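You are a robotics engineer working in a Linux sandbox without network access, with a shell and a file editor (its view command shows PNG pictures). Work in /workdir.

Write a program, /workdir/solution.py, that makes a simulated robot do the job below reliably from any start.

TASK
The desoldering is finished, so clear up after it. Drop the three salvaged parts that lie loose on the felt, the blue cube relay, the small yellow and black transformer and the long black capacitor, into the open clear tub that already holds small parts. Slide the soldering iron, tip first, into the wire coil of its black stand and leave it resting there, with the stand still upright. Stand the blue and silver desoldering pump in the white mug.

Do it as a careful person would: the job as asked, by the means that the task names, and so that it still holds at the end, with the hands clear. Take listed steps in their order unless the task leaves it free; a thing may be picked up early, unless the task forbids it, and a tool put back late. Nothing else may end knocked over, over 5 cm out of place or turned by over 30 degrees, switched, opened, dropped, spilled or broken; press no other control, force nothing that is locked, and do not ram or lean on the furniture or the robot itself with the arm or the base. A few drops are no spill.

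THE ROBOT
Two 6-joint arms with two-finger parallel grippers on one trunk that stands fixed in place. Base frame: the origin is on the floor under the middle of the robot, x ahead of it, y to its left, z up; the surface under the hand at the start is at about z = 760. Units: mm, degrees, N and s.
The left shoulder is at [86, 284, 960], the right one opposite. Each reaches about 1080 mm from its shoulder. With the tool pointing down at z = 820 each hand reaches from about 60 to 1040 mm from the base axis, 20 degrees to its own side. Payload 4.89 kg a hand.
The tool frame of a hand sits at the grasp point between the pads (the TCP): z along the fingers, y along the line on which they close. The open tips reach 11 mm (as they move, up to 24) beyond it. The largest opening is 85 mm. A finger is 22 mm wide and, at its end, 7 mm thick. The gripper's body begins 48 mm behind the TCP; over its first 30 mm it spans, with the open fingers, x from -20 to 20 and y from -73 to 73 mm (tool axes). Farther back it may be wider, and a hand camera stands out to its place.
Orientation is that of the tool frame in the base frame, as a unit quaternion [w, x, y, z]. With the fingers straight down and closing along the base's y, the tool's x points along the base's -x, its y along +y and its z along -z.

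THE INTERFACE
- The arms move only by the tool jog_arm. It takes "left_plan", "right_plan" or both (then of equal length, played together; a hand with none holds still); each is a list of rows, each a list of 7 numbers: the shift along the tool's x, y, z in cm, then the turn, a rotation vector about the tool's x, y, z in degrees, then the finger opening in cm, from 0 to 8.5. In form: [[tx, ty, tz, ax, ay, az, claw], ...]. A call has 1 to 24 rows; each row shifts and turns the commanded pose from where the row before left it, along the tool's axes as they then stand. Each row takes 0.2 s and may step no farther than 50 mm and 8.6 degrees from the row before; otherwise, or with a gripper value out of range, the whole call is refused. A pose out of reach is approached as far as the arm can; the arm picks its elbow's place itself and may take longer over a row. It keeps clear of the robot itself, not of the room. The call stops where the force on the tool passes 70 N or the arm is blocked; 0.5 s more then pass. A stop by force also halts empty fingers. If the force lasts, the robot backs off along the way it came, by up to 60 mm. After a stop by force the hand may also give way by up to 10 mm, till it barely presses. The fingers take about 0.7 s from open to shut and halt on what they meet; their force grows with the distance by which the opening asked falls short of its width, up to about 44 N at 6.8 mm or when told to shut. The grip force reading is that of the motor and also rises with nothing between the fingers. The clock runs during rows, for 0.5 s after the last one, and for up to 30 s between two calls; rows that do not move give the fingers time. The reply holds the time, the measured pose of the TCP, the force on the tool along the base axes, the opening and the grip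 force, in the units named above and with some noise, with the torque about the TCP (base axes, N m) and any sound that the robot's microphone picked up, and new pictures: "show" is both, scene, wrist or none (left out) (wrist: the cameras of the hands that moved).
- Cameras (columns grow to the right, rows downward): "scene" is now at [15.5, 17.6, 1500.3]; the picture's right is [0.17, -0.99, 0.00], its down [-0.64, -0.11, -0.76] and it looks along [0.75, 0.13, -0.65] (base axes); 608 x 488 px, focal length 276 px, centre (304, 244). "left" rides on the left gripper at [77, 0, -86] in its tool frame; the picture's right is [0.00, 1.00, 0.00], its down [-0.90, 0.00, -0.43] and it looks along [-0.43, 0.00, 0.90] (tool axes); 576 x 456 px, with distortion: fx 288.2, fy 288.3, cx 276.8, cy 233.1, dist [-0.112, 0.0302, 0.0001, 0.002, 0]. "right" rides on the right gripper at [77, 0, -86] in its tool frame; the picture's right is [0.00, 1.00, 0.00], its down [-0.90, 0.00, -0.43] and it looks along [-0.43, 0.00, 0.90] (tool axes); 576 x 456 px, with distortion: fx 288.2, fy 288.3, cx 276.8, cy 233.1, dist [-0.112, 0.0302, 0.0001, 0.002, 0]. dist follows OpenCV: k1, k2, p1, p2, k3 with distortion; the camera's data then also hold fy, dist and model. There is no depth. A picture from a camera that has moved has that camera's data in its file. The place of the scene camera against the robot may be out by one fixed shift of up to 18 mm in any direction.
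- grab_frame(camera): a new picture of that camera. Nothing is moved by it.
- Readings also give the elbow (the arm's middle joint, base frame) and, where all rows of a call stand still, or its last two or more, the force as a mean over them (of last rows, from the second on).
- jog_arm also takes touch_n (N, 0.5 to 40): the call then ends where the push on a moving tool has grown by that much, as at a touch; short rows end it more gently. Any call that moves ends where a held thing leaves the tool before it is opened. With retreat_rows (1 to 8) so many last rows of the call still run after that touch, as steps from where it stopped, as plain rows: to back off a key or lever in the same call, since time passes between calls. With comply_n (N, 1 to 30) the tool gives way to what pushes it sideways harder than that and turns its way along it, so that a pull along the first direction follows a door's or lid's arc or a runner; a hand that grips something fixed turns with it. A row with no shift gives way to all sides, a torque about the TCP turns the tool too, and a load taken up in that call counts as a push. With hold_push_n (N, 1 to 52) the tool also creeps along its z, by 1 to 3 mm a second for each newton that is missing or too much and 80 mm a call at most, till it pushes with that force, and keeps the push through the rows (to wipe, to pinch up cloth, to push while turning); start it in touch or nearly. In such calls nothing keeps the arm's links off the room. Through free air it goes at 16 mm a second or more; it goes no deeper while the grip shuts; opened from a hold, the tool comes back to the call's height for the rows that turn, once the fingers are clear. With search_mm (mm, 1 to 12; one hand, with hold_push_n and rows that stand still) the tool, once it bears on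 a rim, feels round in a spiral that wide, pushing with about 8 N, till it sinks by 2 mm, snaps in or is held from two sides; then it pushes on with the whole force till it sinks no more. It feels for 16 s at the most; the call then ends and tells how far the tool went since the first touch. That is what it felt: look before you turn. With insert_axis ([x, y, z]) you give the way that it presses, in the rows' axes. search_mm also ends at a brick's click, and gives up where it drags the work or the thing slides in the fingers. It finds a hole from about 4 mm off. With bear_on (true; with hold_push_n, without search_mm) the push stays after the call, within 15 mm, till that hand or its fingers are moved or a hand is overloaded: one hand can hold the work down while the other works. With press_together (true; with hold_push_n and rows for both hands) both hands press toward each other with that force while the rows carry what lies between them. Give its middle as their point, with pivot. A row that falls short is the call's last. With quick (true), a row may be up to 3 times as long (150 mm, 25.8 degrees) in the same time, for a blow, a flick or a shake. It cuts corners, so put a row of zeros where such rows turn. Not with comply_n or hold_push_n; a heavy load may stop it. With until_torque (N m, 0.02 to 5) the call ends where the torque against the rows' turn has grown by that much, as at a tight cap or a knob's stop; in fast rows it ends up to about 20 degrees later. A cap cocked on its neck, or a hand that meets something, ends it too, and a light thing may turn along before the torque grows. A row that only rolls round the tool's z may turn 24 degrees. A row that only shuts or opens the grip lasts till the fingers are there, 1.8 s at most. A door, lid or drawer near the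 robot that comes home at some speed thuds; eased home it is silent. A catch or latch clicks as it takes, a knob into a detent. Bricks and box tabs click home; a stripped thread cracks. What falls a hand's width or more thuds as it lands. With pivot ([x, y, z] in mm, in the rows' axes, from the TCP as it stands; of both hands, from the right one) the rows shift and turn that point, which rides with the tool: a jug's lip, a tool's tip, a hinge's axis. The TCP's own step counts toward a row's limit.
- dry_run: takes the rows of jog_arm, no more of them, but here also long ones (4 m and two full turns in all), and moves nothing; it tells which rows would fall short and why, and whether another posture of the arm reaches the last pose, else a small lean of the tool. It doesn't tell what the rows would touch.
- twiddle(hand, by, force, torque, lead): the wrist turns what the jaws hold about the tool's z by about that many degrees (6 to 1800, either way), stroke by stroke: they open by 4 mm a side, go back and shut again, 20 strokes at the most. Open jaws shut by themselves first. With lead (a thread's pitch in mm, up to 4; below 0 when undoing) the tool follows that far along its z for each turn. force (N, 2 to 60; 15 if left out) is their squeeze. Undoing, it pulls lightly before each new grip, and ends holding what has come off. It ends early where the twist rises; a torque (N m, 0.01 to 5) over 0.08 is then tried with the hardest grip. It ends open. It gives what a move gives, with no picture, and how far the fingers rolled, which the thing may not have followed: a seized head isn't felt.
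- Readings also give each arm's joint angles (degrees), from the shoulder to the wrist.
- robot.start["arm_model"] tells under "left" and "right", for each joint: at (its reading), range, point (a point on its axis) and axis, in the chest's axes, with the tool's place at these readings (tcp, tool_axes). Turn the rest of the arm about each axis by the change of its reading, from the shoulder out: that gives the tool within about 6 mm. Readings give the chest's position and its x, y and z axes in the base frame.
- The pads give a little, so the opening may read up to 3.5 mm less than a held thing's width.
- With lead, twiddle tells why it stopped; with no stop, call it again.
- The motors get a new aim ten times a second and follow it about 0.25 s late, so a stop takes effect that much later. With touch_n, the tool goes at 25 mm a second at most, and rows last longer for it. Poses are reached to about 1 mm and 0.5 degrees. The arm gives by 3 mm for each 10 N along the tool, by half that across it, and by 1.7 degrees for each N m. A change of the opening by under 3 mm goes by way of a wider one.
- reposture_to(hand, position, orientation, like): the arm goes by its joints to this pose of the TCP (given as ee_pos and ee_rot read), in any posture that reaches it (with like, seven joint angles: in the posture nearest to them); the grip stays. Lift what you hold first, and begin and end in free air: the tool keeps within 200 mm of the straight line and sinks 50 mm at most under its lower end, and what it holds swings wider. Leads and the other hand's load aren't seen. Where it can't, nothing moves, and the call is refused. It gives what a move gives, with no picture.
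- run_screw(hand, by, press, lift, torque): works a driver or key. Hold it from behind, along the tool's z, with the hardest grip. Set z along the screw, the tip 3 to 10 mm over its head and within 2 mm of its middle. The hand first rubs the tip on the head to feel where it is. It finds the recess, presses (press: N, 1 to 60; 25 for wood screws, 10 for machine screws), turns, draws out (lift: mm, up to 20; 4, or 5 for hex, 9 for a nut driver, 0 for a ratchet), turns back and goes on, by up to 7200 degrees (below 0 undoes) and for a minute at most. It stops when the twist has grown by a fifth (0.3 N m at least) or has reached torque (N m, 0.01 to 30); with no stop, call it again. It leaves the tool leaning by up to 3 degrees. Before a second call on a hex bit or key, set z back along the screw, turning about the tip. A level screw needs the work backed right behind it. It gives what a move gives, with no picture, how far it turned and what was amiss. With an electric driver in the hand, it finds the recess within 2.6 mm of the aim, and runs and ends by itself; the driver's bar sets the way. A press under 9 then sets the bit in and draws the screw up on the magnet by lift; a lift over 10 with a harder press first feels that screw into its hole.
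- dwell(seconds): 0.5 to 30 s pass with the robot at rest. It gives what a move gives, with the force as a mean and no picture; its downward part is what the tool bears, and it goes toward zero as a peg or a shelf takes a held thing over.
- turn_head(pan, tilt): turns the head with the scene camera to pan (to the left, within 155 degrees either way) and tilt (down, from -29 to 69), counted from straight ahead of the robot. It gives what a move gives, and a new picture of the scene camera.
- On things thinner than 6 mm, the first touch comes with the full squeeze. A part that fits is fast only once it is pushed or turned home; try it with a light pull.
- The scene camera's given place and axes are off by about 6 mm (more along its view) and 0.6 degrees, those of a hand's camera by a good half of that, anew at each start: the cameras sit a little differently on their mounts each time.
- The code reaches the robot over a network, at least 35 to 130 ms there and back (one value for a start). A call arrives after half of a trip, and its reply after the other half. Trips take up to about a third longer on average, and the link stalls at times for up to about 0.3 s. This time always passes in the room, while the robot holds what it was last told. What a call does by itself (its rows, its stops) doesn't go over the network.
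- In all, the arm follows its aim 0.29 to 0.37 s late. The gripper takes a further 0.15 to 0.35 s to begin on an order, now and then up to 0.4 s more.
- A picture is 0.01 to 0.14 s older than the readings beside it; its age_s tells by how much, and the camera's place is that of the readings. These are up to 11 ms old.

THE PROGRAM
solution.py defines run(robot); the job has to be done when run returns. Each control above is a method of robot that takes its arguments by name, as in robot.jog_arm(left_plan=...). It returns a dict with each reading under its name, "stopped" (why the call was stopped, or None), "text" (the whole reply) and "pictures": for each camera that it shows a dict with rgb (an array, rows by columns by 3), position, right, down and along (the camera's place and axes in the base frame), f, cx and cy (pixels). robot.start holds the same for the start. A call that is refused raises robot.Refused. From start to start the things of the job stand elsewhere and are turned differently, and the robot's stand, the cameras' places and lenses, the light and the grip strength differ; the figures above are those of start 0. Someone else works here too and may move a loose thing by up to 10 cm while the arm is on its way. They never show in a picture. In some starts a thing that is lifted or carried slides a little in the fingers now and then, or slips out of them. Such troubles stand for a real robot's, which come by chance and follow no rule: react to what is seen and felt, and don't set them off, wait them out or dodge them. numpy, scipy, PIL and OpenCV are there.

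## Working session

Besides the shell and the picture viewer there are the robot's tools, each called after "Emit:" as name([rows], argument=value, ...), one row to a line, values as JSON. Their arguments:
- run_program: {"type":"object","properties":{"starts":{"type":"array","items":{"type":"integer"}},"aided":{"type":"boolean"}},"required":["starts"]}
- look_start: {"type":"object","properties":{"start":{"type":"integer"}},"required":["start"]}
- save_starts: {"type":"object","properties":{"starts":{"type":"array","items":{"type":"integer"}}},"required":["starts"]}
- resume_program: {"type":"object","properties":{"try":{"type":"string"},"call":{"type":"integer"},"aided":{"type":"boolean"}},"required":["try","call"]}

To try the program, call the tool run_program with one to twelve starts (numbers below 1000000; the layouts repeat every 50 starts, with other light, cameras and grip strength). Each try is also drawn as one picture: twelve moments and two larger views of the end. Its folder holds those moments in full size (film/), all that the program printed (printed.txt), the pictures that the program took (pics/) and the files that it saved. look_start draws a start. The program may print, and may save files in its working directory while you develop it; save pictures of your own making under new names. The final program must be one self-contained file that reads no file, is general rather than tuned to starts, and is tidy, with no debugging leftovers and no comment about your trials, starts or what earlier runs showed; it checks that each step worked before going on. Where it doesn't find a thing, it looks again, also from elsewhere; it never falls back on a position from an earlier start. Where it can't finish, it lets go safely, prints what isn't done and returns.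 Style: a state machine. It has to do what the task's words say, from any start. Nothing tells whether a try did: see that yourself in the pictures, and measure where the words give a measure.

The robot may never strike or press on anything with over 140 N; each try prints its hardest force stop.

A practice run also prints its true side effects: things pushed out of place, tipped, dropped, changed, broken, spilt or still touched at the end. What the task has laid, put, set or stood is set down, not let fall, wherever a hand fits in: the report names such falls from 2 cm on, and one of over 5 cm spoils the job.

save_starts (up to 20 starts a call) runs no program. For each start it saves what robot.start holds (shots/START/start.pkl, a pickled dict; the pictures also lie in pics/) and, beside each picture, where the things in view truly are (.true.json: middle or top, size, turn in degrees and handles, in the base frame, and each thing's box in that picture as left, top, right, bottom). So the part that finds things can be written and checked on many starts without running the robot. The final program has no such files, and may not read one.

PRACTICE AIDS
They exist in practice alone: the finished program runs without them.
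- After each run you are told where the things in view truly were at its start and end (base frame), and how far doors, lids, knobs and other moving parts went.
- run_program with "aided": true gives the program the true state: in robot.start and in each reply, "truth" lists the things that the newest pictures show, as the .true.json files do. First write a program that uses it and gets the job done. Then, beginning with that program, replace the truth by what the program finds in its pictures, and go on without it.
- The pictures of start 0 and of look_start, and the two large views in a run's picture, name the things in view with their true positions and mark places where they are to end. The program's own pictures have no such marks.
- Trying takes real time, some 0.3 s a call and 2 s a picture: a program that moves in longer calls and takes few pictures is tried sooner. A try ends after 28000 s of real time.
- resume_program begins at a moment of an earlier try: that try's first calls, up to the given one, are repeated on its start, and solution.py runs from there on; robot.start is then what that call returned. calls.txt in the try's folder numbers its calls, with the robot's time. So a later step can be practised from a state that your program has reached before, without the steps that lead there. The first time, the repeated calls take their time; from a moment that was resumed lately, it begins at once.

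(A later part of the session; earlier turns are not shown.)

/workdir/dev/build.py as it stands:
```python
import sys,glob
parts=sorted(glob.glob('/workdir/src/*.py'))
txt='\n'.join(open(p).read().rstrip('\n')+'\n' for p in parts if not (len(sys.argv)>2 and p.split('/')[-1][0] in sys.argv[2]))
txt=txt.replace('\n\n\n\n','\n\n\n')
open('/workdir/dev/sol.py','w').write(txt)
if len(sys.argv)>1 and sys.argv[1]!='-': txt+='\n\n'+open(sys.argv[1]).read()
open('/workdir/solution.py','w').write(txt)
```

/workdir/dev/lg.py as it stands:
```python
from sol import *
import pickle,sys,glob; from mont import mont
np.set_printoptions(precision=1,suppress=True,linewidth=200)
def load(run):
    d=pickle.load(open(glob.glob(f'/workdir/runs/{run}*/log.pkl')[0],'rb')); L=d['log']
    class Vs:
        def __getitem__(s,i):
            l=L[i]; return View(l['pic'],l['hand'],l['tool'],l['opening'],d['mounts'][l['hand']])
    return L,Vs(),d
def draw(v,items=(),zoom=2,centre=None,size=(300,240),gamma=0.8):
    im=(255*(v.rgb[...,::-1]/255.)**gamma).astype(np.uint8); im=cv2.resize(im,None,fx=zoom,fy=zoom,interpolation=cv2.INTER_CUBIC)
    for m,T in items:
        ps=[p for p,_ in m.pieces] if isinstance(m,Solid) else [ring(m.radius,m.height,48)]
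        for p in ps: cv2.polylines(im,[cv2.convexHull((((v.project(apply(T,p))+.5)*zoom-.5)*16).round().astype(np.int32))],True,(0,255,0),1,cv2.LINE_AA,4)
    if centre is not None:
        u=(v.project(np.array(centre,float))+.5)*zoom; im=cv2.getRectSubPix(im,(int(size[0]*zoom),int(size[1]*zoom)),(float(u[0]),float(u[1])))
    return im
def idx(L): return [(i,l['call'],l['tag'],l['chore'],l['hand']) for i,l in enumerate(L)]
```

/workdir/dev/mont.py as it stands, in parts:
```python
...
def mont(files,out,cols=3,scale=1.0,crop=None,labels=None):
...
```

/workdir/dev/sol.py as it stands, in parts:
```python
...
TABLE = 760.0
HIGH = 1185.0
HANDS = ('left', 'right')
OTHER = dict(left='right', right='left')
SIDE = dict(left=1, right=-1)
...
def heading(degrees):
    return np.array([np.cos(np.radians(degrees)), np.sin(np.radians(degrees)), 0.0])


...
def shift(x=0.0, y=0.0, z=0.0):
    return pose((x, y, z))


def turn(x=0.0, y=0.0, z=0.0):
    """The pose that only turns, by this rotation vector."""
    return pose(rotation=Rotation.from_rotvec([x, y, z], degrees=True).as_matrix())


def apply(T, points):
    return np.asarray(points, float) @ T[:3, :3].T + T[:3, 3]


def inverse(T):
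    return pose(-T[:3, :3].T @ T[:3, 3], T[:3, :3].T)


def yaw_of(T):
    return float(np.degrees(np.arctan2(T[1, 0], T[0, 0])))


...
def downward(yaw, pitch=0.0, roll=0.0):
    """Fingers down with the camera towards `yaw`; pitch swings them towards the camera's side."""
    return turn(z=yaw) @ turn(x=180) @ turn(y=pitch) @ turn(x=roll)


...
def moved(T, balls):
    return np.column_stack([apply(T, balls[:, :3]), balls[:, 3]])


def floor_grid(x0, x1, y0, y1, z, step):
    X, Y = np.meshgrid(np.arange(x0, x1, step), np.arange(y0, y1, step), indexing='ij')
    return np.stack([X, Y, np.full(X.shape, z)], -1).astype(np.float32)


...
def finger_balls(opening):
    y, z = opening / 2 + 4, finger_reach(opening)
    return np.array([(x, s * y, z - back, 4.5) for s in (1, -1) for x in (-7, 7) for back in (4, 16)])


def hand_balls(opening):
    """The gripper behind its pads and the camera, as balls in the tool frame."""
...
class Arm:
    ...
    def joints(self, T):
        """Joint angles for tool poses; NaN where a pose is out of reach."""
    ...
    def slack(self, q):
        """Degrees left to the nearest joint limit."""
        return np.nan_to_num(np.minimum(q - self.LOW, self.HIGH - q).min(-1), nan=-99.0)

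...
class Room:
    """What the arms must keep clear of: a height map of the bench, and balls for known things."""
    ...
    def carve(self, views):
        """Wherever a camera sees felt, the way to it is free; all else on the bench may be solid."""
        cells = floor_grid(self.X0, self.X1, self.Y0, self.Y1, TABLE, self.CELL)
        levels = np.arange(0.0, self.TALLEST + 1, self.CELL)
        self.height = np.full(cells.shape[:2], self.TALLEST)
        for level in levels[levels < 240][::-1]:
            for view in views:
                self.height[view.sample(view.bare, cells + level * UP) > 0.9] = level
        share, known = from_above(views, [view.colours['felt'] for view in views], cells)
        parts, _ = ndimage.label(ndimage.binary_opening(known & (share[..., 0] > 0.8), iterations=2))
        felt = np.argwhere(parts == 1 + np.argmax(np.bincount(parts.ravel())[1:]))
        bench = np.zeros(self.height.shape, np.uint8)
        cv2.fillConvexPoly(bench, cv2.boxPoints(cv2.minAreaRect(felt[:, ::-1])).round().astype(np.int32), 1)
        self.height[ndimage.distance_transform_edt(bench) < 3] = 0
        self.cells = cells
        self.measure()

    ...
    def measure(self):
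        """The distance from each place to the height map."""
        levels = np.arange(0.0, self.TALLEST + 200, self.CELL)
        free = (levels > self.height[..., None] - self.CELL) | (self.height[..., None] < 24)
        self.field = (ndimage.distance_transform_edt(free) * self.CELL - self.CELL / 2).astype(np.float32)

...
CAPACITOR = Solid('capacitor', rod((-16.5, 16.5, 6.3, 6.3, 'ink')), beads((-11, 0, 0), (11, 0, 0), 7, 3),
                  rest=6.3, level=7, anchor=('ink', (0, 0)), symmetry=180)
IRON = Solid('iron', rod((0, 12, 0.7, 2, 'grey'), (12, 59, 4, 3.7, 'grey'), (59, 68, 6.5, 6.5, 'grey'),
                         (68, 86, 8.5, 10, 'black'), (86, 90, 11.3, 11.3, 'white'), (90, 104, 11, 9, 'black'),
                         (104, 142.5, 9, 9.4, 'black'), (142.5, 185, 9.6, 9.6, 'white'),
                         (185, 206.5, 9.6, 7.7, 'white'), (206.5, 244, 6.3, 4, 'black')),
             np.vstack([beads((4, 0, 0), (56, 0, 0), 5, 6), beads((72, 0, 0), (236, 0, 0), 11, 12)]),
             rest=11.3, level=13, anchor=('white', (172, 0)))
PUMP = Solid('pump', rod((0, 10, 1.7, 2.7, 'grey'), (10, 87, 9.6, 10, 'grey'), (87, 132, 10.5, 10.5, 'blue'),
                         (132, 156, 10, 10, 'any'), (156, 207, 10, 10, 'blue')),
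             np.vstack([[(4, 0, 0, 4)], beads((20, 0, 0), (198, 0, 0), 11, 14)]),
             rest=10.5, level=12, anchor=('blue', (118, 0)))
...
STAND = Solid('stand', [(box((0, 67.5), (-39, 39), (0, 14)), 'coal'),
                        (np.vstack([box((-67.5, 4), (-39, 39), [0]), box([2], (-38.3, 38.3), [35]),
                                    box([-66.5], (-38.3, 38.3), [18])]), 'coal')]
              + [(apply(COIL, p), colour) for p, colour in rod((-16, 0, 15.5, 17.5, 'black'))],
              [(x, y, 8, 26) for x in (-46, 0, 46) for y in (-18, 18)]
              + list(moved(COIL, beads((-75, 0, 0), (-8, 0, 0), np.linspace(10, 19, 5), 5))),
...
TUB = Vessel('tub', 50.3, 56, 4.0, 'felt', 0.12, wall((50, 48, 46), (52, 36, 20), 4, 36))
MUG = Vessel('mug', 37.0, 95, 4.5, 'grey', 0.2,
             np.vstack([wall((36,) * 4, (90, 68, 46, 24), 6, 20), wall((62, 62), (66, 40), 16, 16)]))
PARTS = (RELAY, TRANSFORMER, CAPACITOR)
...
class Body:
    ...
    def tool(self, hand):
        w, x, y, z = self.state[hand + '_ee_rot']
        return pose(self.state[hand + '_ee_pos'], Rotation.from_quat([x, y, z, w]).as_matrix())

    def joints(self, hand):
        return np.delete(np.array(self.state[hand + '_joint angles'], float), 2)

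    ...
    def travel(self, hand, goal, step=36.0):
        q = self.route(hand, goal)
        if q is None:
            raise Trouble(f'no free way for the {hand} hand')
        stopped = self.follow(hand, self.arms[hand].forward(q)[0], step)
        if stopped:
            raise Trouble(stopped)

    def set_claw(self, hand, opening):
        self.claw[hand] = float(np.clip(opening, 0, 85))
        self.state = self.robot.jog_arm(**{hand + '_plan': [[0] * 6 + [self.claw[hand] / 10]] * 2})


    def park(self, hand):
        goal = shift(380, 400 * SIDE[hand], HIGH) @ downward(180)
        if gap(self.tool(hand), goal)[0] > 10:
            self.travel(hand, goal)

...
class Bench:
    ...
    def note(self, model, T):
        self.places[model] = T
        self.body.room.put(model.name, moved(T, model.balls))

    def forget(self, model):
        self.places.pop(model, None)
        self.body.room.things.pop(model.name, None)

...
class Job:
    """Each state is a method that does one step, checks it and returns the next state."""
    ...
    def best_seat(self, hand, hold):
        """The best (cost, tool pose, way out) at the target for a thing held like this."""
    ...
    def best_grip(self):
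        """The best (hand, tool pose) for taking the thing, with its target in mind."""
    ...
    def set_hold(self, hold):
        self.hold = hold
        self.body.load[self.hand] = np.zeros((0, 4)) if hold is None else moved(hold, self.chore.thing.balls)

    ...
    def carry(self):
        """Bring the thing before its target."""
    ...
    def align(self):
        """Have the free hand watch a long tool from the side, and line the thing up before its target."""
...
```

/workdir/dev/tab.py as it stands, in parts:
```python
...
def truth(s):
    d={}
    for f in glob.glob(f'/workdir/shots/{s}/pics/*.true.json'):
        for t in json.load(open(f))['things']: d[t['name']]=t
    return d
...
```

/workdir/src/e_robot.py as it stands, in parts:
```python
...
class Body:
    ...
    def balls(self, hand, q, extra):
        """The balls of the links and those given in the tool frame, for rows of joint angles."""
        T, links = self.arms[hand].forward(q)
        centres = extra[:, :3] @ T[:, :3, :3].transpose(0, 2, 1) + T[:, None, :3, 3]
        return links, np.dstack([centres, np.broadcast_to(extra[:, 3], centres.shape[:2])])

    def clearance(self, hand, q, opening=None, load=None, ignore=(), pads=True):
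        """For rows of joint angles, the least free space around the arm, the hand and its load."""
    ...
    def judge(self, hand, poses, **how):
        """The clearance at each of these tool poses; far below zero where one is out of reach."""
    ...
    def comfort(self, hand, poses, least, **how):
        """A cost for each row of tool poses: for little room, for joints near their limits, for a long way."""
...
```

Emit:
run_program(starts=[0,1], aided=true)

```text
start 0: the program ran to its end; ended at 202 s after 88 calls; force stops 0; side effects: none; picture: runs/013_start0/film.png
truly, at the start (base frame, mm): small yellow transformer middle [620.0, 230.0, 768.0], turned -90.0 degrees; clear parts tub middle [710.0, 212.0, 788.0], turned -28.0 degrees; blue relay middle [558.0, 350.0, 767.0], turned 83.0 degrees; long black capacitor middle [520.0, 220.0, 766.0], turned -90.0 degrees; soldering iron middle [612.0, -232.0, 771.0], turned 0.0 degrees; iron stand coil top [746.0, 23.0, 803.0], turned -117.0 degrees; blue desoldering pump middle [579.0, 121.0, 770.0], turned -1.0 degrees; mug middle [926.0, 190.0, 807.0], turned -136.0 degrees; soldering iron stand middle [749.0, 8.0, 818.0], turned -117.0 degrees; black speaker cabinet middle [661.0, 577.0, 945.0], turned -90.0 degrees; rosin lump middle [618.0, 350.0, 764.0], turned -90.0 degrees; desoldering pump release button middle [574.0, 121.0, 784.0], slid to -0.0 (shut 0.0, open 3.0); desoldering pump plunger middle [615.0, 120.0, 774.0], slid to 45.0 (shut 0.0, open 48.0); soldering iron heat dial middle [669.0, -232.0, 780.0], turned to 150.0 degrees (shut 0.0, open 250.0); brass wool middle [765.0, -150.0, 781.0], slid to -0.0 (shut 0.0, open 14.0); brass wool tip cleaner middle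 [765.0, -150.0, 775.0], turned -90.0 degrees
truly, at the end (base frame, mm): small yellow transformer middle [697.0, 223.0, 773.0], turned -79.0 degrees; clear parts tub middle [710.0, 212.0, 788.0], turned -28.0 degrees; blue relay middle [700.0, 200.0, 772.0], turned 177.0 degrees; long black capacitor middle [711.0, 211.0, 785.0], turned -132.0 degrees; soldering iron middle [612.0, -232.0, 771.0], turned 0.0 degrees; iron stand coil top [746.0, 23.0, 803.0], turned -117.0 degrees; blue desoldering pump middle [579.0, 121.0, 770.0], turned -1.0 degrees; mug middle [926.0, 190.0, 807.0], turned -136.0 degrees; soldering iron stand middle [749.0, 8.0, 818.0], turned -117.0 degrees; pale yellow disc capacitor middle [731.0, 206.0, 776.0], turned -9.0 degrees; dark purple capacitor middle [715.0, 219.0, 770.0], turned 22.0 degrees; small black capacitor middle [690.0, 194.0, 769.0], turned -36.0 degrees; dark green capacitor middle [741.0, 217.0, 770.0], turned -28.0 degrees; black capacitor middle [697.0, 237.0, 770.0], turned 98.0 degrees; red film capacitor middle [730.0, 189.0, 767.0], turned 42.0 degrees; eight-pin chip middle [717.0, 184.0, 766.0], turned 22.0 degrees
truly, parts that move: desoldering pump release button slides from 0 (shut) to 3 (open) mm: -0 at the start, -0 to -0 on the way, -0 at the end; desoldering pump plunger slides from 0 (shut) to 48 (open) mm: 45 at the start, 45 to 45 on the way, 45 at the end; soldering iron heat dial turns from 0 (shut) to 250 (open) degrees: 150 at the start, 150 to 150 on the way, 150 at the end; brass wool slides from 0 (shut) to 14 (open) mm: -0 at the start, -0 to -0 on the way, -0 at the end
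verify: the capacitor does not rest in the tub

start 1: the program ran to its end; ended at 69 s after 28 calls; force stops 0; side effects: none; picture: runs/013_start1/film.png
truly, at the start (base frame, mm): small yellow transformer middle [780.0, -80.0, 768.0], turned 90.0 degrees; clear parts tub middle [657.0, -217.0, 788.0], turned 163.0 degrees; blue relay middle [770.0, 71.0, 767.0], turned 178.0 degrees; long black capacitor middle [880.0, -70.0, 766.0], turned 90.0 degrees; soldering iron middle [912.0, 220.0, 771.0], turned -69.0 degrees; iron stand coil top [654.0, 127.0, 803.0], turned 63.0 degrees; blue desoldering pump middle [821.0, 23.0, 773.0], turned -170.0 degrees; mug middle [564.0, -34.0, 807.0], turned -5.0 degrees; soldering iron stand middle [651.0, 142.0, 818.0], turned 63.0 degrees; lid middle [515.0, -180.0, 812.0], turned 90.0 degrees; brass wool middle [635.0, 300.0, 781.0], slid to -0.0 (shut 0.0, open 14.0); brass wool tip cleaner middle [635.0, 300.0, 775.0], turned 90.0 degrees; lidded spare tub middle [515.0, -180.0, 787.0], turned 90.0 degrees; solder wire reel middle [548.0, 413.0, 774.0], turned 70.0 degrees; black flux brush middle [469.0, 272.0, 764.0], turned 93.0 degrees; black speaker cabinet middle [739.0, -427.0, 945.0], turned 90.0 degrees
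truly, at the end (base frame, mm): small yellow transformer middle [780.0, -80.0, 768.0], turned 90.0 degrees; clear parts tub middle [657.0, -217.0, 788.0], turned 163.0 degrees; blue relay middle [770.0, 71.0, 767.0], turned 178.0 degrees; long black capacitor middle [880.0, -70.0, 766.0], turned 90.0 degrees; soldering iron middle [912.0, 220.0, 771.0], turned -69.0 degrees; iron stand coil top [654.0, 127.0, 803.0], turned 63.0 degrees; blue desoldering pump middle [821.0, 23.0, 773.0], turned -170.0 degrees; mug middle [564.0, -34.0, 807.0], turned -5.0 degrees; soldering iron stand middle [651.0, 142.0, 818.0], turned 63.0 degrees; lid middle [270.0, -695.0, 970.0], turned 120.0 degrees; blue box capacitor middle [367.0, 352.0, 770.0], turned 90.0 degrees; black relay middle [362.0, 327.0, 771.0], turned 90.0 degrees; yellow taped choke middle [334.0, 310.0, 770.0], turned 90.0 degrees; green power supply board middle [350.0, 300.0, 769.0], turned 90.0 degrees; sponge middle [510.0, -400.0, 776.0]; cross screwdriver middle [480.0, 510.0, 775.0], turned 92.0 degrees
truly, parts that move: brass wool slides from 0 (shut) to 14 (open) mm: -0 at the start, -0 to -0 on the way, -0 at the end; desoldering pump plunger slides from 0 (shut) to 48 (open) mm: 45 at the start, 45 to 45 on the way, 45 at the end; soldering iron heat dial turns from 0 (shut) to 250 (open) degrees: 150 at the start, 150 to 150 on the way, 150 at the end; desoldering pump release button slides from 0 (shut) to 3 (open) mm: -0 at the start, -0 to -0 on the way, -0 at the end; tweezers leg turns from 0 (shut) to 5 (open) degrees: -0 at the start, -0 to -0 on the way, -0 at the end
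approach: no room to take the relay
```

```bash
cd /workdir && grep -E 'find|!!' runs/013_start0/trace.txt | cut -c1-170 | tail -16; cut -c1-170 runs/013_start1/trace.txt; cd dev; cat > hm.py <<'E'
from lg import *
def hm(h):
    h=h[::-1,::-1]; im=cv2.applyColorMap(np.clip(h*255/200,0,255).astype(np.uint8),cv2.COLORMAP_JET); im[h==0]=0; im[h==Room.TALLEST]=255
    return cv2.resize(im,None,fx=3,fy=3,interpolation=cv2.INTER_NEAREST)
if __name__=='__main__': mont([hm(load(r)[2]['height']) for r in sys.argv[1:]],'../view/a.png',2,labels=sys.argv[1:])
E
python hm.py 013_start0 013_start1; python - <<'E'
from lg import *
L,V,d=load('013_start1'); mont([V[i].rgb[...,::-1] for i in range(len(L))],'../view/b.png',4,0.6)
E
```

```text
[  69| 70.0|c28]   find mug 0.48 [938. 202.   0.] err [-1.7 -1.2  0. ] tilt 0
[  72| 70.0|c28]   find iron 0.77 [ 490.8 -232.3    0.2] err [-0.7 -0.   0.3  0.2] tilt 1
[  74| 70.0|c28]   find pump 0.84 [476.3 123.2  -1.4] err [ 1.2 -0.4  0.5 -0.4] tilt 1
[  76| 70.0|c28]   find relay 0.70 [557.9 350.4  95.5] err [-0.1  0.4 12.5] tilt 0
[  77| 70.0|c28]   find transformer 0.52 [619.6 230.1  85.3] err [-0.4  0.1 -4.7] tilt 4
[  79| 70.0|c28]   find capacitor 0.76 [520.  219.8   2.3] err [ 0.  -0.2  2.3] tilt 90
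[ 120|127.0|c44]   find tub 0.57 [711. 211.   0.] err [ 1. -1.  0.] tilt 0
[ 131|138.5|c50]   find tub 0.58 [710. 212.   0.] err [0. 0. 0.] tilt 0
[ 132|138.5|c50]   find relay 0.00 None
[ 151|157.8|c63]   find tub 0.56 [710. 212.   0.] err [0. 0. 0.] tilt 0
[ 164|169.5|c69]   find tub 0.57 [710. 212.   0.] err [0. 0. 0.] tilt 0
[ 165|169.5|c69]   find transformer 0.00 None
[ 185|189.8|c82]   find tub 0.56 [710. 212.   0.] err [0. 0. 0.] tilt 0
[ 196|201.5|c88]   find tub 0.58 [710. 212.   0.] err [0. 0. 0.] tilt 0
[ 199|201.5|c88]   find capacitor 0.33 [670.8 173.9 111.5] err [-40.2 -37.1 -26.5] tilt 87
[ 199|201.5|c88] !! Trouble('the capacitor does not rest in the tub')
[   0|  0.0|c0] BEGIN 
[  65| 69.4|c28]   find stand 0.91 [663.6 138.8  63.6] err [0.5 2.9 0.6] tilt 0
[  66| 69.4|c28]   find tub 0.38 [ 658. -218.    0.] err [ 1. -1. -0.] tilt 0
[  68| 69.4|c28]   find mug 0.61 [546. -34.   0.] err [ 0.9 -1.7 -0. ] tilt 0
[  72| 69.4|c28]   find iron 0.65 [869.3 333.5 -69.1] err [ 0.4  1.   0.3 -0.1] tilt 1
[  74| 69.4|c28]   find pump 0.87 [ 924.7   40.6 -170.1] err [ 1.2 -0.2 -2.5 -0.1] tilt 2
[  75| 69.4|c28]   find relay 0.85 [770.9  71.8   2.4] err [0.9 0.8 4.4] tilt 0
[  77| 69.4|c28]   find transformer 0.67 [780.8 -80.   88.6] err [ 0.8  0.  -1.4] tilt 4
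[  80| 69.4|c28]   find capacitor 0.84 [880.9 -69.9  -1.7] err [ 0.9  0.1 -1.7] tilt 90
[  80| 69.4|c28] APPROACH relay
[  81| 69.4|c28] !! Trouble('no room to take the relay')
[  81| 69.4|c28] RECOVER relay
[  81| 69.4|c28] END
```

View /workdir/view/a.png

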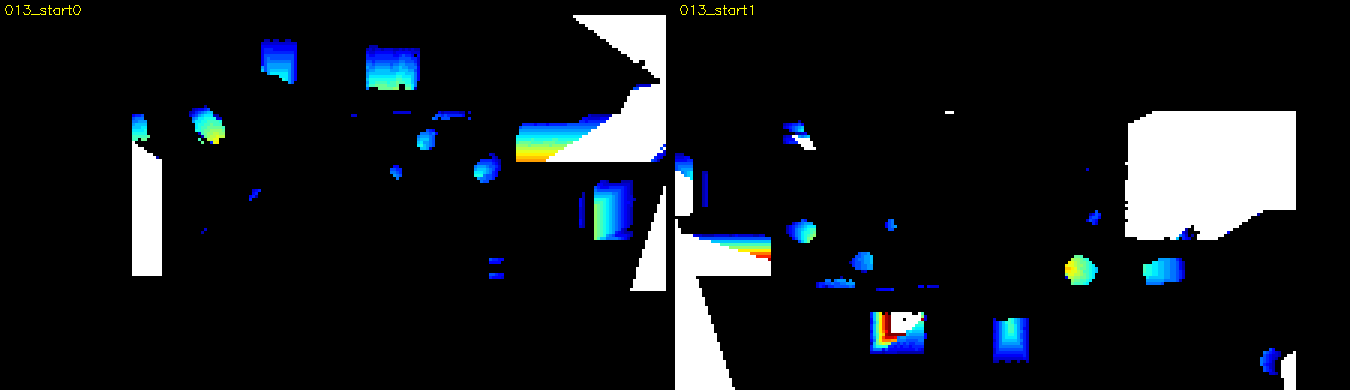

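View /workdir/view/b.png

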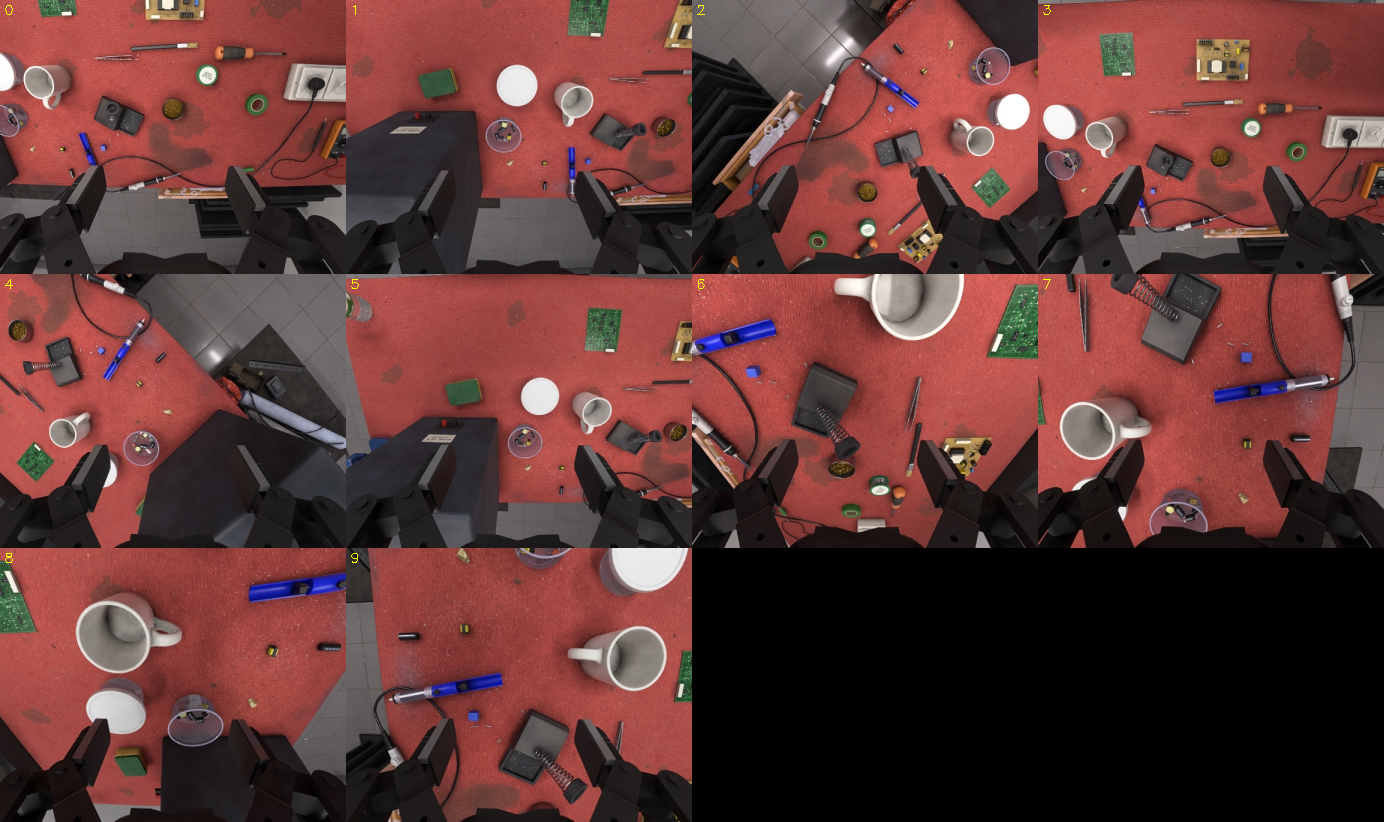

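```bash
cd /workdir && python - <<'E'
p='src/b_arm.py'; s=open(p).read()
a=s.index("        bench = np.zeros(self.height.shape"); b=s.index("        self.cells = cells")
s=s[:a]+'''        centre, (across, along), angle = cv2.minAreaRect(cells[parts == 1 + np.argmax(np.bincount(parts.ravel())[1:])][:, :2])
        ahead, depth = max((heading(angle), across), (heading(angle + 90), along), key=lambda side: abs(side[0][0]))
        self.height[np.abs((cells[..., :2] - centre) @ ahead[:2]) > depth / 2 - 2 * self.CELL] = 0
'''+s[b:]
s=s.replace("        felt = np.argwhere(parts == 1 + np.argmax(np.bincount(parts.ravel())[1:]))\n","")
open(p,'w').write(s)
E
python dev/build.py dev/trace.py; cd dev; cat > plan.py <<'E'
from sol import *
import pickle,sys,time; from tab import truth
np.set_printoptions(precision=0,suppress=True,linewidth=200)
N={'relay':'blue relay','transformer':'small yellow transformer','capacitor':'long black capacitor','iron':'soldering iron','pump':'blue desoldering pump','stand':'soldering iron stand','tub':'clear parts tub','mug':'mug'}
def true_pose(m,t):
    t=t[N[m.name]]; c=np.array(t['centre'],float); y=t['yaw']
    if m is MUG: c=c-19*heading(y)
    if m is STAND: c=c-13.5*heading(y+90)
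    if m is CAPACITOR: y+=90
    c[2]=TABLE+getattr(m,'rest',0)
    return shift(*c)@turn(z=y)@shift(-{'iron':120.5,'pump':104}.get(m.name,0))
class Fake:
    class Refused(Exception): pass
    def __init__(s,n): s.start=pickle.load(open(f'/workdir/shots/{n}/start.pkl','rb'))
def put(b,h,T):
    q=b.arms[h].joints(T); x,y,z,w=Rotation.from_matrix(T[:3,:3]).as_quat()
    b.state=dict(b.state,**{h+'_ee_pos':T[:3,3],h+'_ee_rot':[w,x,y,z],h+'_joint angles':np.insert(q,2,0),h+'_width':b.claw[h],'stopped':None})
def make(n,edit=None):
    J=Job(Fake(n)); b=J.body; t=truth(n); R=b.room
    if edit: edit(t)
    R.cells=floor_grid(R.X0,R.X1,R.Y0,R.Y1,TABLE,8); R.height=np.zeros(R.cells.shape[:2])
    st=t[N['stand']]; t0=truth(0); s0=t0[N['stand']]
    B=shift(*st['centre'][:2])@turn(z=st['yaw']-s0['yaw'])@shift(*-np.array(s0['centre'][:2]))
    P=apply(inverse(B),R.cells)
    for x0,x1,y0,y1,h in ((490,830,447,900,392),(830,900,520,900,392),(830,940,275,385,110),(840,940,505,595,80),(990,1110,-230,-70,90),(770,850,-900,-480,150),(735,795,-180,-120,50),(825,880,-290,-235,50),(752,808,-428,-372,45),(580,750,-800,-690,90)):
        R.height[(P[...,0]>x0)&(P[...,0]<x1)&(P[...,1]>y0)&(P[...,1]<y1)]=h
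    R.measure(); m0=R.measure; R.measure=lambda:None
    for m in (STAND,TUB,MUG,IRON,PUMP)+PARTS:
        if N[m.name] in t: J.bench.note(m,true_pose(m,t))
    m0()
    J.bench.clutter=lambda g,*a:np.zeros(len(g))
    def follow(h,poses,step,**k): put(b,h,poses[-1]); b.rows=getattr(b,'rows',0)+len(poses)
    b.follow=follow; b.look=lambda h:None
    def claw(h,w): b.claw[h]=w; put(b,h,b.tool(h))
    b.set_claw=claw
    for h in HANDS: put(b,h,shift(380,400*SIDE[h],HIGH)@downward(180))
    return J
def test(n,edit=None,only=None):
    J=make(n,edit); b=J.body; out=[]
    for c in J.chores:
        if only and c.thing.name not in only: continue
        J.chore=c; txt=c.thing.name[:4]
        try:
            if c.thing not in J.bench.places or c.target not in J.bench.places: out.append(txt+' -'); continue
            h,G=J.best_grip(); J.hand=h; txt+=f' {h[0]} p{np.degrees(np.arcsin(G[2,0])):.0f}'
            b.park(OTHER[h]); b.set_claw(h,c.opening); b.travel(h,G@shift(z=-J.HOVER)); put(b,h,G); b.set_claw(h,c.width)
            J.set_hold(inverse(G)@J.bench.places[c.thing]); J.bench.forget(c.thing); put(b,h,shift(z=c.lift)@G)
            txt+=f' c{J.best_seat(h,J.hold)[0]:.0f}'
            J.carry()
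            if isinstance(c,RodChore):
                J.line_up=lambda s:True; J.align(); txt+=f' w{len(J.watchers)}'
                b.room.put(c.thing.name,moved(J.seat@J.hold,c.thing.balls))
            put(b,h,J.seat); b.set_claw(h,c.width+c.loosen); J.set_hold(None)
            put(b,h,shift(z=75)@J.seat if c.target is TUB else J.seat@shift(z=-80))
        except Trouble as e:
            txt+=' !!'+str(e); J.hand and J.set_hold(None)
            for h in HANDS: put(b,h,shift(380,400*SIDE[h],HIGH)@downward(180))
        out.append(txt)
    try:
        for h in HANDS: b.park(h)
    except Trouble as e: out.append('!!park')
    return ' | '.join(out)
if __name__=='__main__':
    from multiprocessing import Pool
    S=[int(a) for a in sys.argv[1:]] or range(30)
    with Pool(2) as p:
        for n,r in zip(S,p.imap(test,S)): print(n,r)
E
export OMP_NUM_THREADS=1; time python plan.py
```

```text
0 rela l p-12 c11 | tran l p0 c11 | capa l p0 c10 | iron l p0 c4 w2 | pump l p30 c3 w1
1 rela l p0 c12 | tran l p0 c10 | capa l p-24 c5 | iron l p0 c4 w2 | pump !!no room to take the pump
2 rela r p-12 c26 | tran r p0 c26 | capa r p0 c27 | iron r p10 c6 w1 | pump r p20 c3 w2
3 rela !!no room to take the relay | tran l p-24 c15 | capa l p0 c16 | iron l p30 c3 w2 | pump l p30 c3 w2
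4 rela l p0 c12 | tran l p12 c10 | capa l p0 c12 | iron r p30 c6 w2 | pump !!no room to take the pump
5 rela r p0 c14 | tran r p0 c11 | capa r p0 c11 | iron r p30 c8 w2 | pump !!no room to take the pump
6 rela !!no room to take the relay | tran !!no room to take the transformer | capa !!no room to take the capacitor | iron l p30 c7 w2 | pump l p30 c3 w2
7 rela r p-12 c25 | tran r p0 c24 | capa r p0 c27 | iron r p30 c9 w2 | pump !!no room to take the pump
8 rela r p0 c25 | tran r p0 c23 | capa r p0 c28 | iron r p30 c3 w2 | pump r p0 c4 w2
9 rela r p0 c23 | tran r p0 c21 | capa r p0 c22 | iron r p30 c4 w2 | pump r p10 c5 w1
10 rela r p0 c30 | tran r p0 c33 | capa r p0 c27 | iron r p-20 c6 w2 | pump !!no room to take the pump
11 rela r p0 c20 | tran r p0 c19 | capa r p0 c19 | iron r p30 c7 w2 | pump !!no room to take the pump
12 rela - | tran r p0 c31 | capa r p0 c35 | iron r p30 c4 w2 | pump !!no room to take the pump
13 rela l p36 c6 | tran l p0 c11 | capa l p0 c10 | iron l p10 c3 w2 | pump l p10 c3 w1
14 rela r p0 c23 | tran r p0 c20 | capa r p0 c19 | iron r p0 c5 w1 | pump r p30 c3 w2
15 rela r p-12 c8 | tran r p0 c11 | capa r p0 c11 | iron r p30 c4 w2 | pump !!no room to take the pump
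16 rela l p0 c26 | tran l p12 c23 | capa l p0 c27 | iron l p30 c3 w2 | pump l p30 c3 w2
17 rela r p0 c12 | tran r p0 c12 | capa r p0 c12 | iron r p30 c4 w2 | pump !!no room to take the pump
18 rela !!no room to take the relay | tran !!no room to take the transformer | capa !!no room to take the capacitor | iron r p30 c5 w2 | pump l p10 c3 w1
19 rela !!no room to take the relay | tran l p-12 c28 | capa !!no room to take the capacitor | iron r p30 c6 w2 | pump !!no room to take the pump
20 rela l p-12 c8 | tran l p0 c10 | capa l p-24 c5 | iron l p0 c18 w2 | pump r p30 c3 w2
21 rela r p0 c18 | tran r p0 c18 | capa r p0 c18 | iron r p30 c3 w2 | pump !!no room to take the pump
22 rela l p-12 c18 | tran l p-24 c16 | capa l p0 c17 | iron l p20 c2 w2 | pump l p30 c3 w1
23 rela r p0 c22 | tran r p0 c19 | capa r p0 c19 | iron r p30 c3 w2 | pump !!no room to take the pump
24 rela r p0 c23 | tran r p0 c21 | capa r p0 c24 | iron r p30 c7 w2 | pump !!no room to take the pump
25 rela r p0 c12 | tran r p0 c10 | capa r p0 c10 | iron r p30 c5 w2 | pump !!no room to take the pump
26 rela l p0 c12 | tran l p-24 c9 | capa l p0 c10 | iron r p30 c7 w2 | pump !!no room to take the pump
27 rela l p-12 c26 | tran l p-12 c27 | capa l p0 c26 | iron l p30 c4 w2 | pump l p30 c3 w1
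28 rela r p-36 c6 | tran r p0 c10 | capa r p36 c4 | iron r p30 c3 w2 | pump !!no room to take the pump
29 rela !!no room to take the relay | tran l p-12 c27 | capa !!no room to take the capacitor | iron r p30 c11 w2 | pump l p0 c4 w1
real	0m59.043s
user	1m44.066s
sys	0m11.547s
```

```bash
cd /workdir/dev; cat > pd.py <<'E'
from plan import *
def why(J,h,T,**how):
    b=J.body; q=b.arms[h].joints(T)
    if b.arms[h].slack(q)<=0: return 'reach',q
    op=how.get('opening',40); links,front=b.balls(h,q[None],np.vstack([hand_balls(op)]+[finger_balls(op)]*how.get('pads',True)))
    l=b.room.clearance(links)[0]-8; f=b.room.clearance(front,(),how.get('ignore',()))[0]
    return 'all %.0f link%d %.0f front%d %.0f table %.0f'%(b.judge(h,[T],**how)[0],l.argmin(),l.min(),f.argmin(),f.min(),(front[0,:,2]-front[0,:,3]).min()-760),q
if __name__=='__main__':
  for n,k in ((5,4),(4,4),(6,1),(3,0),(18,1)):
    J=make(n); c=J.chore=J.chores[k]; b=J.body; P=J.bench.places[c.thing]
    print(n,c.thing.name,P[:3,3],round(yaw_of(P)),'target',J.bench.places[c.target][:3,3],'cab',truth(n)['black speaker cabinet']['centre'])
    costs,grips=zip(*c.grips(P)); poses=[[G@shift(z=-85),G,shift(z=c.lift)@G] for G in grips]
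    for h in HANDS:
        t=b.comfort(h,poses,2.0,opening=c.opening,pads=False,ignore=[c.thing.name]); g=np.argmin(t+costs)
        seats=c.seats(J.bench.places[c.target],inverse(grips[g])@P)
        j=np.minimum(b.judge(h,[s[1] for s in seats],opening=c.width+c.loosen),b.judge(h,[shift(*c.stops[0]*s[2])@s[1] for s in seats],opening=c.width+c.loosen))
        print('  ',h,np.isfinite(t).sum(),'/',len(t),why(J,h,grips[g],opening=c.opening,pads=False,ignore=[c.thing.name]),'| seat',(j>-900).sum(),why(J,h,seats[j.argmax()][1],opening=c.width+c.loosen))
E
python pd.py
```

```text
5 pump [475.  23. 770.] -1 target [934.  94. 760.] cab [661.0, 477.0, 945.0]
   left 19 / 20 ('all 17 link13 42 front2 17 table 28', array([21., 52., 65., 98., 83., 19.])) | seat 29 ('all 45 link9 45 front16 70 table 140', array([ 24.,  66.,  41., 133., 147.,  68.]))
   right 19 / 20 ('all 17 link32 83 front2 17 table 28', array([23., 54., 60., 96., 82., 23.])) | seat 17 ('all 71 link25 75 front16 71 table 140', array([ 13.,  71.,  33., 138.,  36., -59.]))
4 pump [475.  73. 770.] -1 target [938. 117. 760.] cab [661.0, 527.0, 945.0]
   left 19 / 20 ('all 24 link12 61 front5 24 table 26', array([16., 55., 59., 85., 82., 13.])) | seat 27 ('all 74 link9 75 front20 74 table 165', array([ 19.,  58.,  52., 144., 131.,  55.]))
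   right 17 / 20 ('all 28 link32 82 front5 37 table 28', array([26., 59., 51., 92., 81., 26.])) | seat 14 ('all 67 link25 67 front16 72 table 147', array([ 21.,  71.,  34., 162.,  75., -10.]))
6 transformer [620. 230. 760.] -90 target [746. 367. 760.] cab [661.0, 578.0, 945.0]
   left 45 / 84 ('all 28 link20 58 front2 47 table 28', array([ 11.,  33., 104., 135., 102., 101.])) | seat 248 ('all -7 link20 -7 front9 -4 table 18', array([  3.,  42.,  90., 133., 116.,  65.]))
   right 52 / 84 ('all 28 link32 120 front2 47 table 28', array([ 40.,  62.,  47., 109.,  90., -50.])) | seat 0 ('reach', array([  41.,   nan,   nan,   nan,   90., -139.]))
3 relay [649. 341. 760.] -120 target [647. 263. 760.] cab [611.0, 578.0, 945.0]
   left 0 / 84 ('all -57 link17 -57 front9 0 table 28', array([ -5.,  31., 107., 139.,  90.,  55.])) | seat 254 ('all 7 link20 21 front2 7 table 20', array([   7.,   31.,  107.,  143.,  101., -114.]))
   right 0 / 84 ('reach', array([ 44.,  nan,  nan,  nan,  90., -16.])) | seat 142 ('all 8 link32 109 front2 8 table 21', array([  41.,   71.,   26.,   97.,   90., -139.]))
18 transformer [670. 180. 760.] -90 target [795. 300. 760.] cab [711.0, 528.0, 945.0]
   left 44 / 84 ('all 28 link16 55 front2 47 table 28', array([ 14.,  39.,  92., 128., 102., 105.])) | seat 255 ('all -3 link15 -3 front2 2 table 21', array([  7.,  48.,  76., 125., 114.,  87.]))
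   right 52 / 84 ('all 28 link32 120 front2 47 table 28', array([ 36.,  62.,  47., 109.,  90., -54.])) | seat 0 ('reach', array([  37.,   nan,   nan,   nan,   90., -143.]))
```

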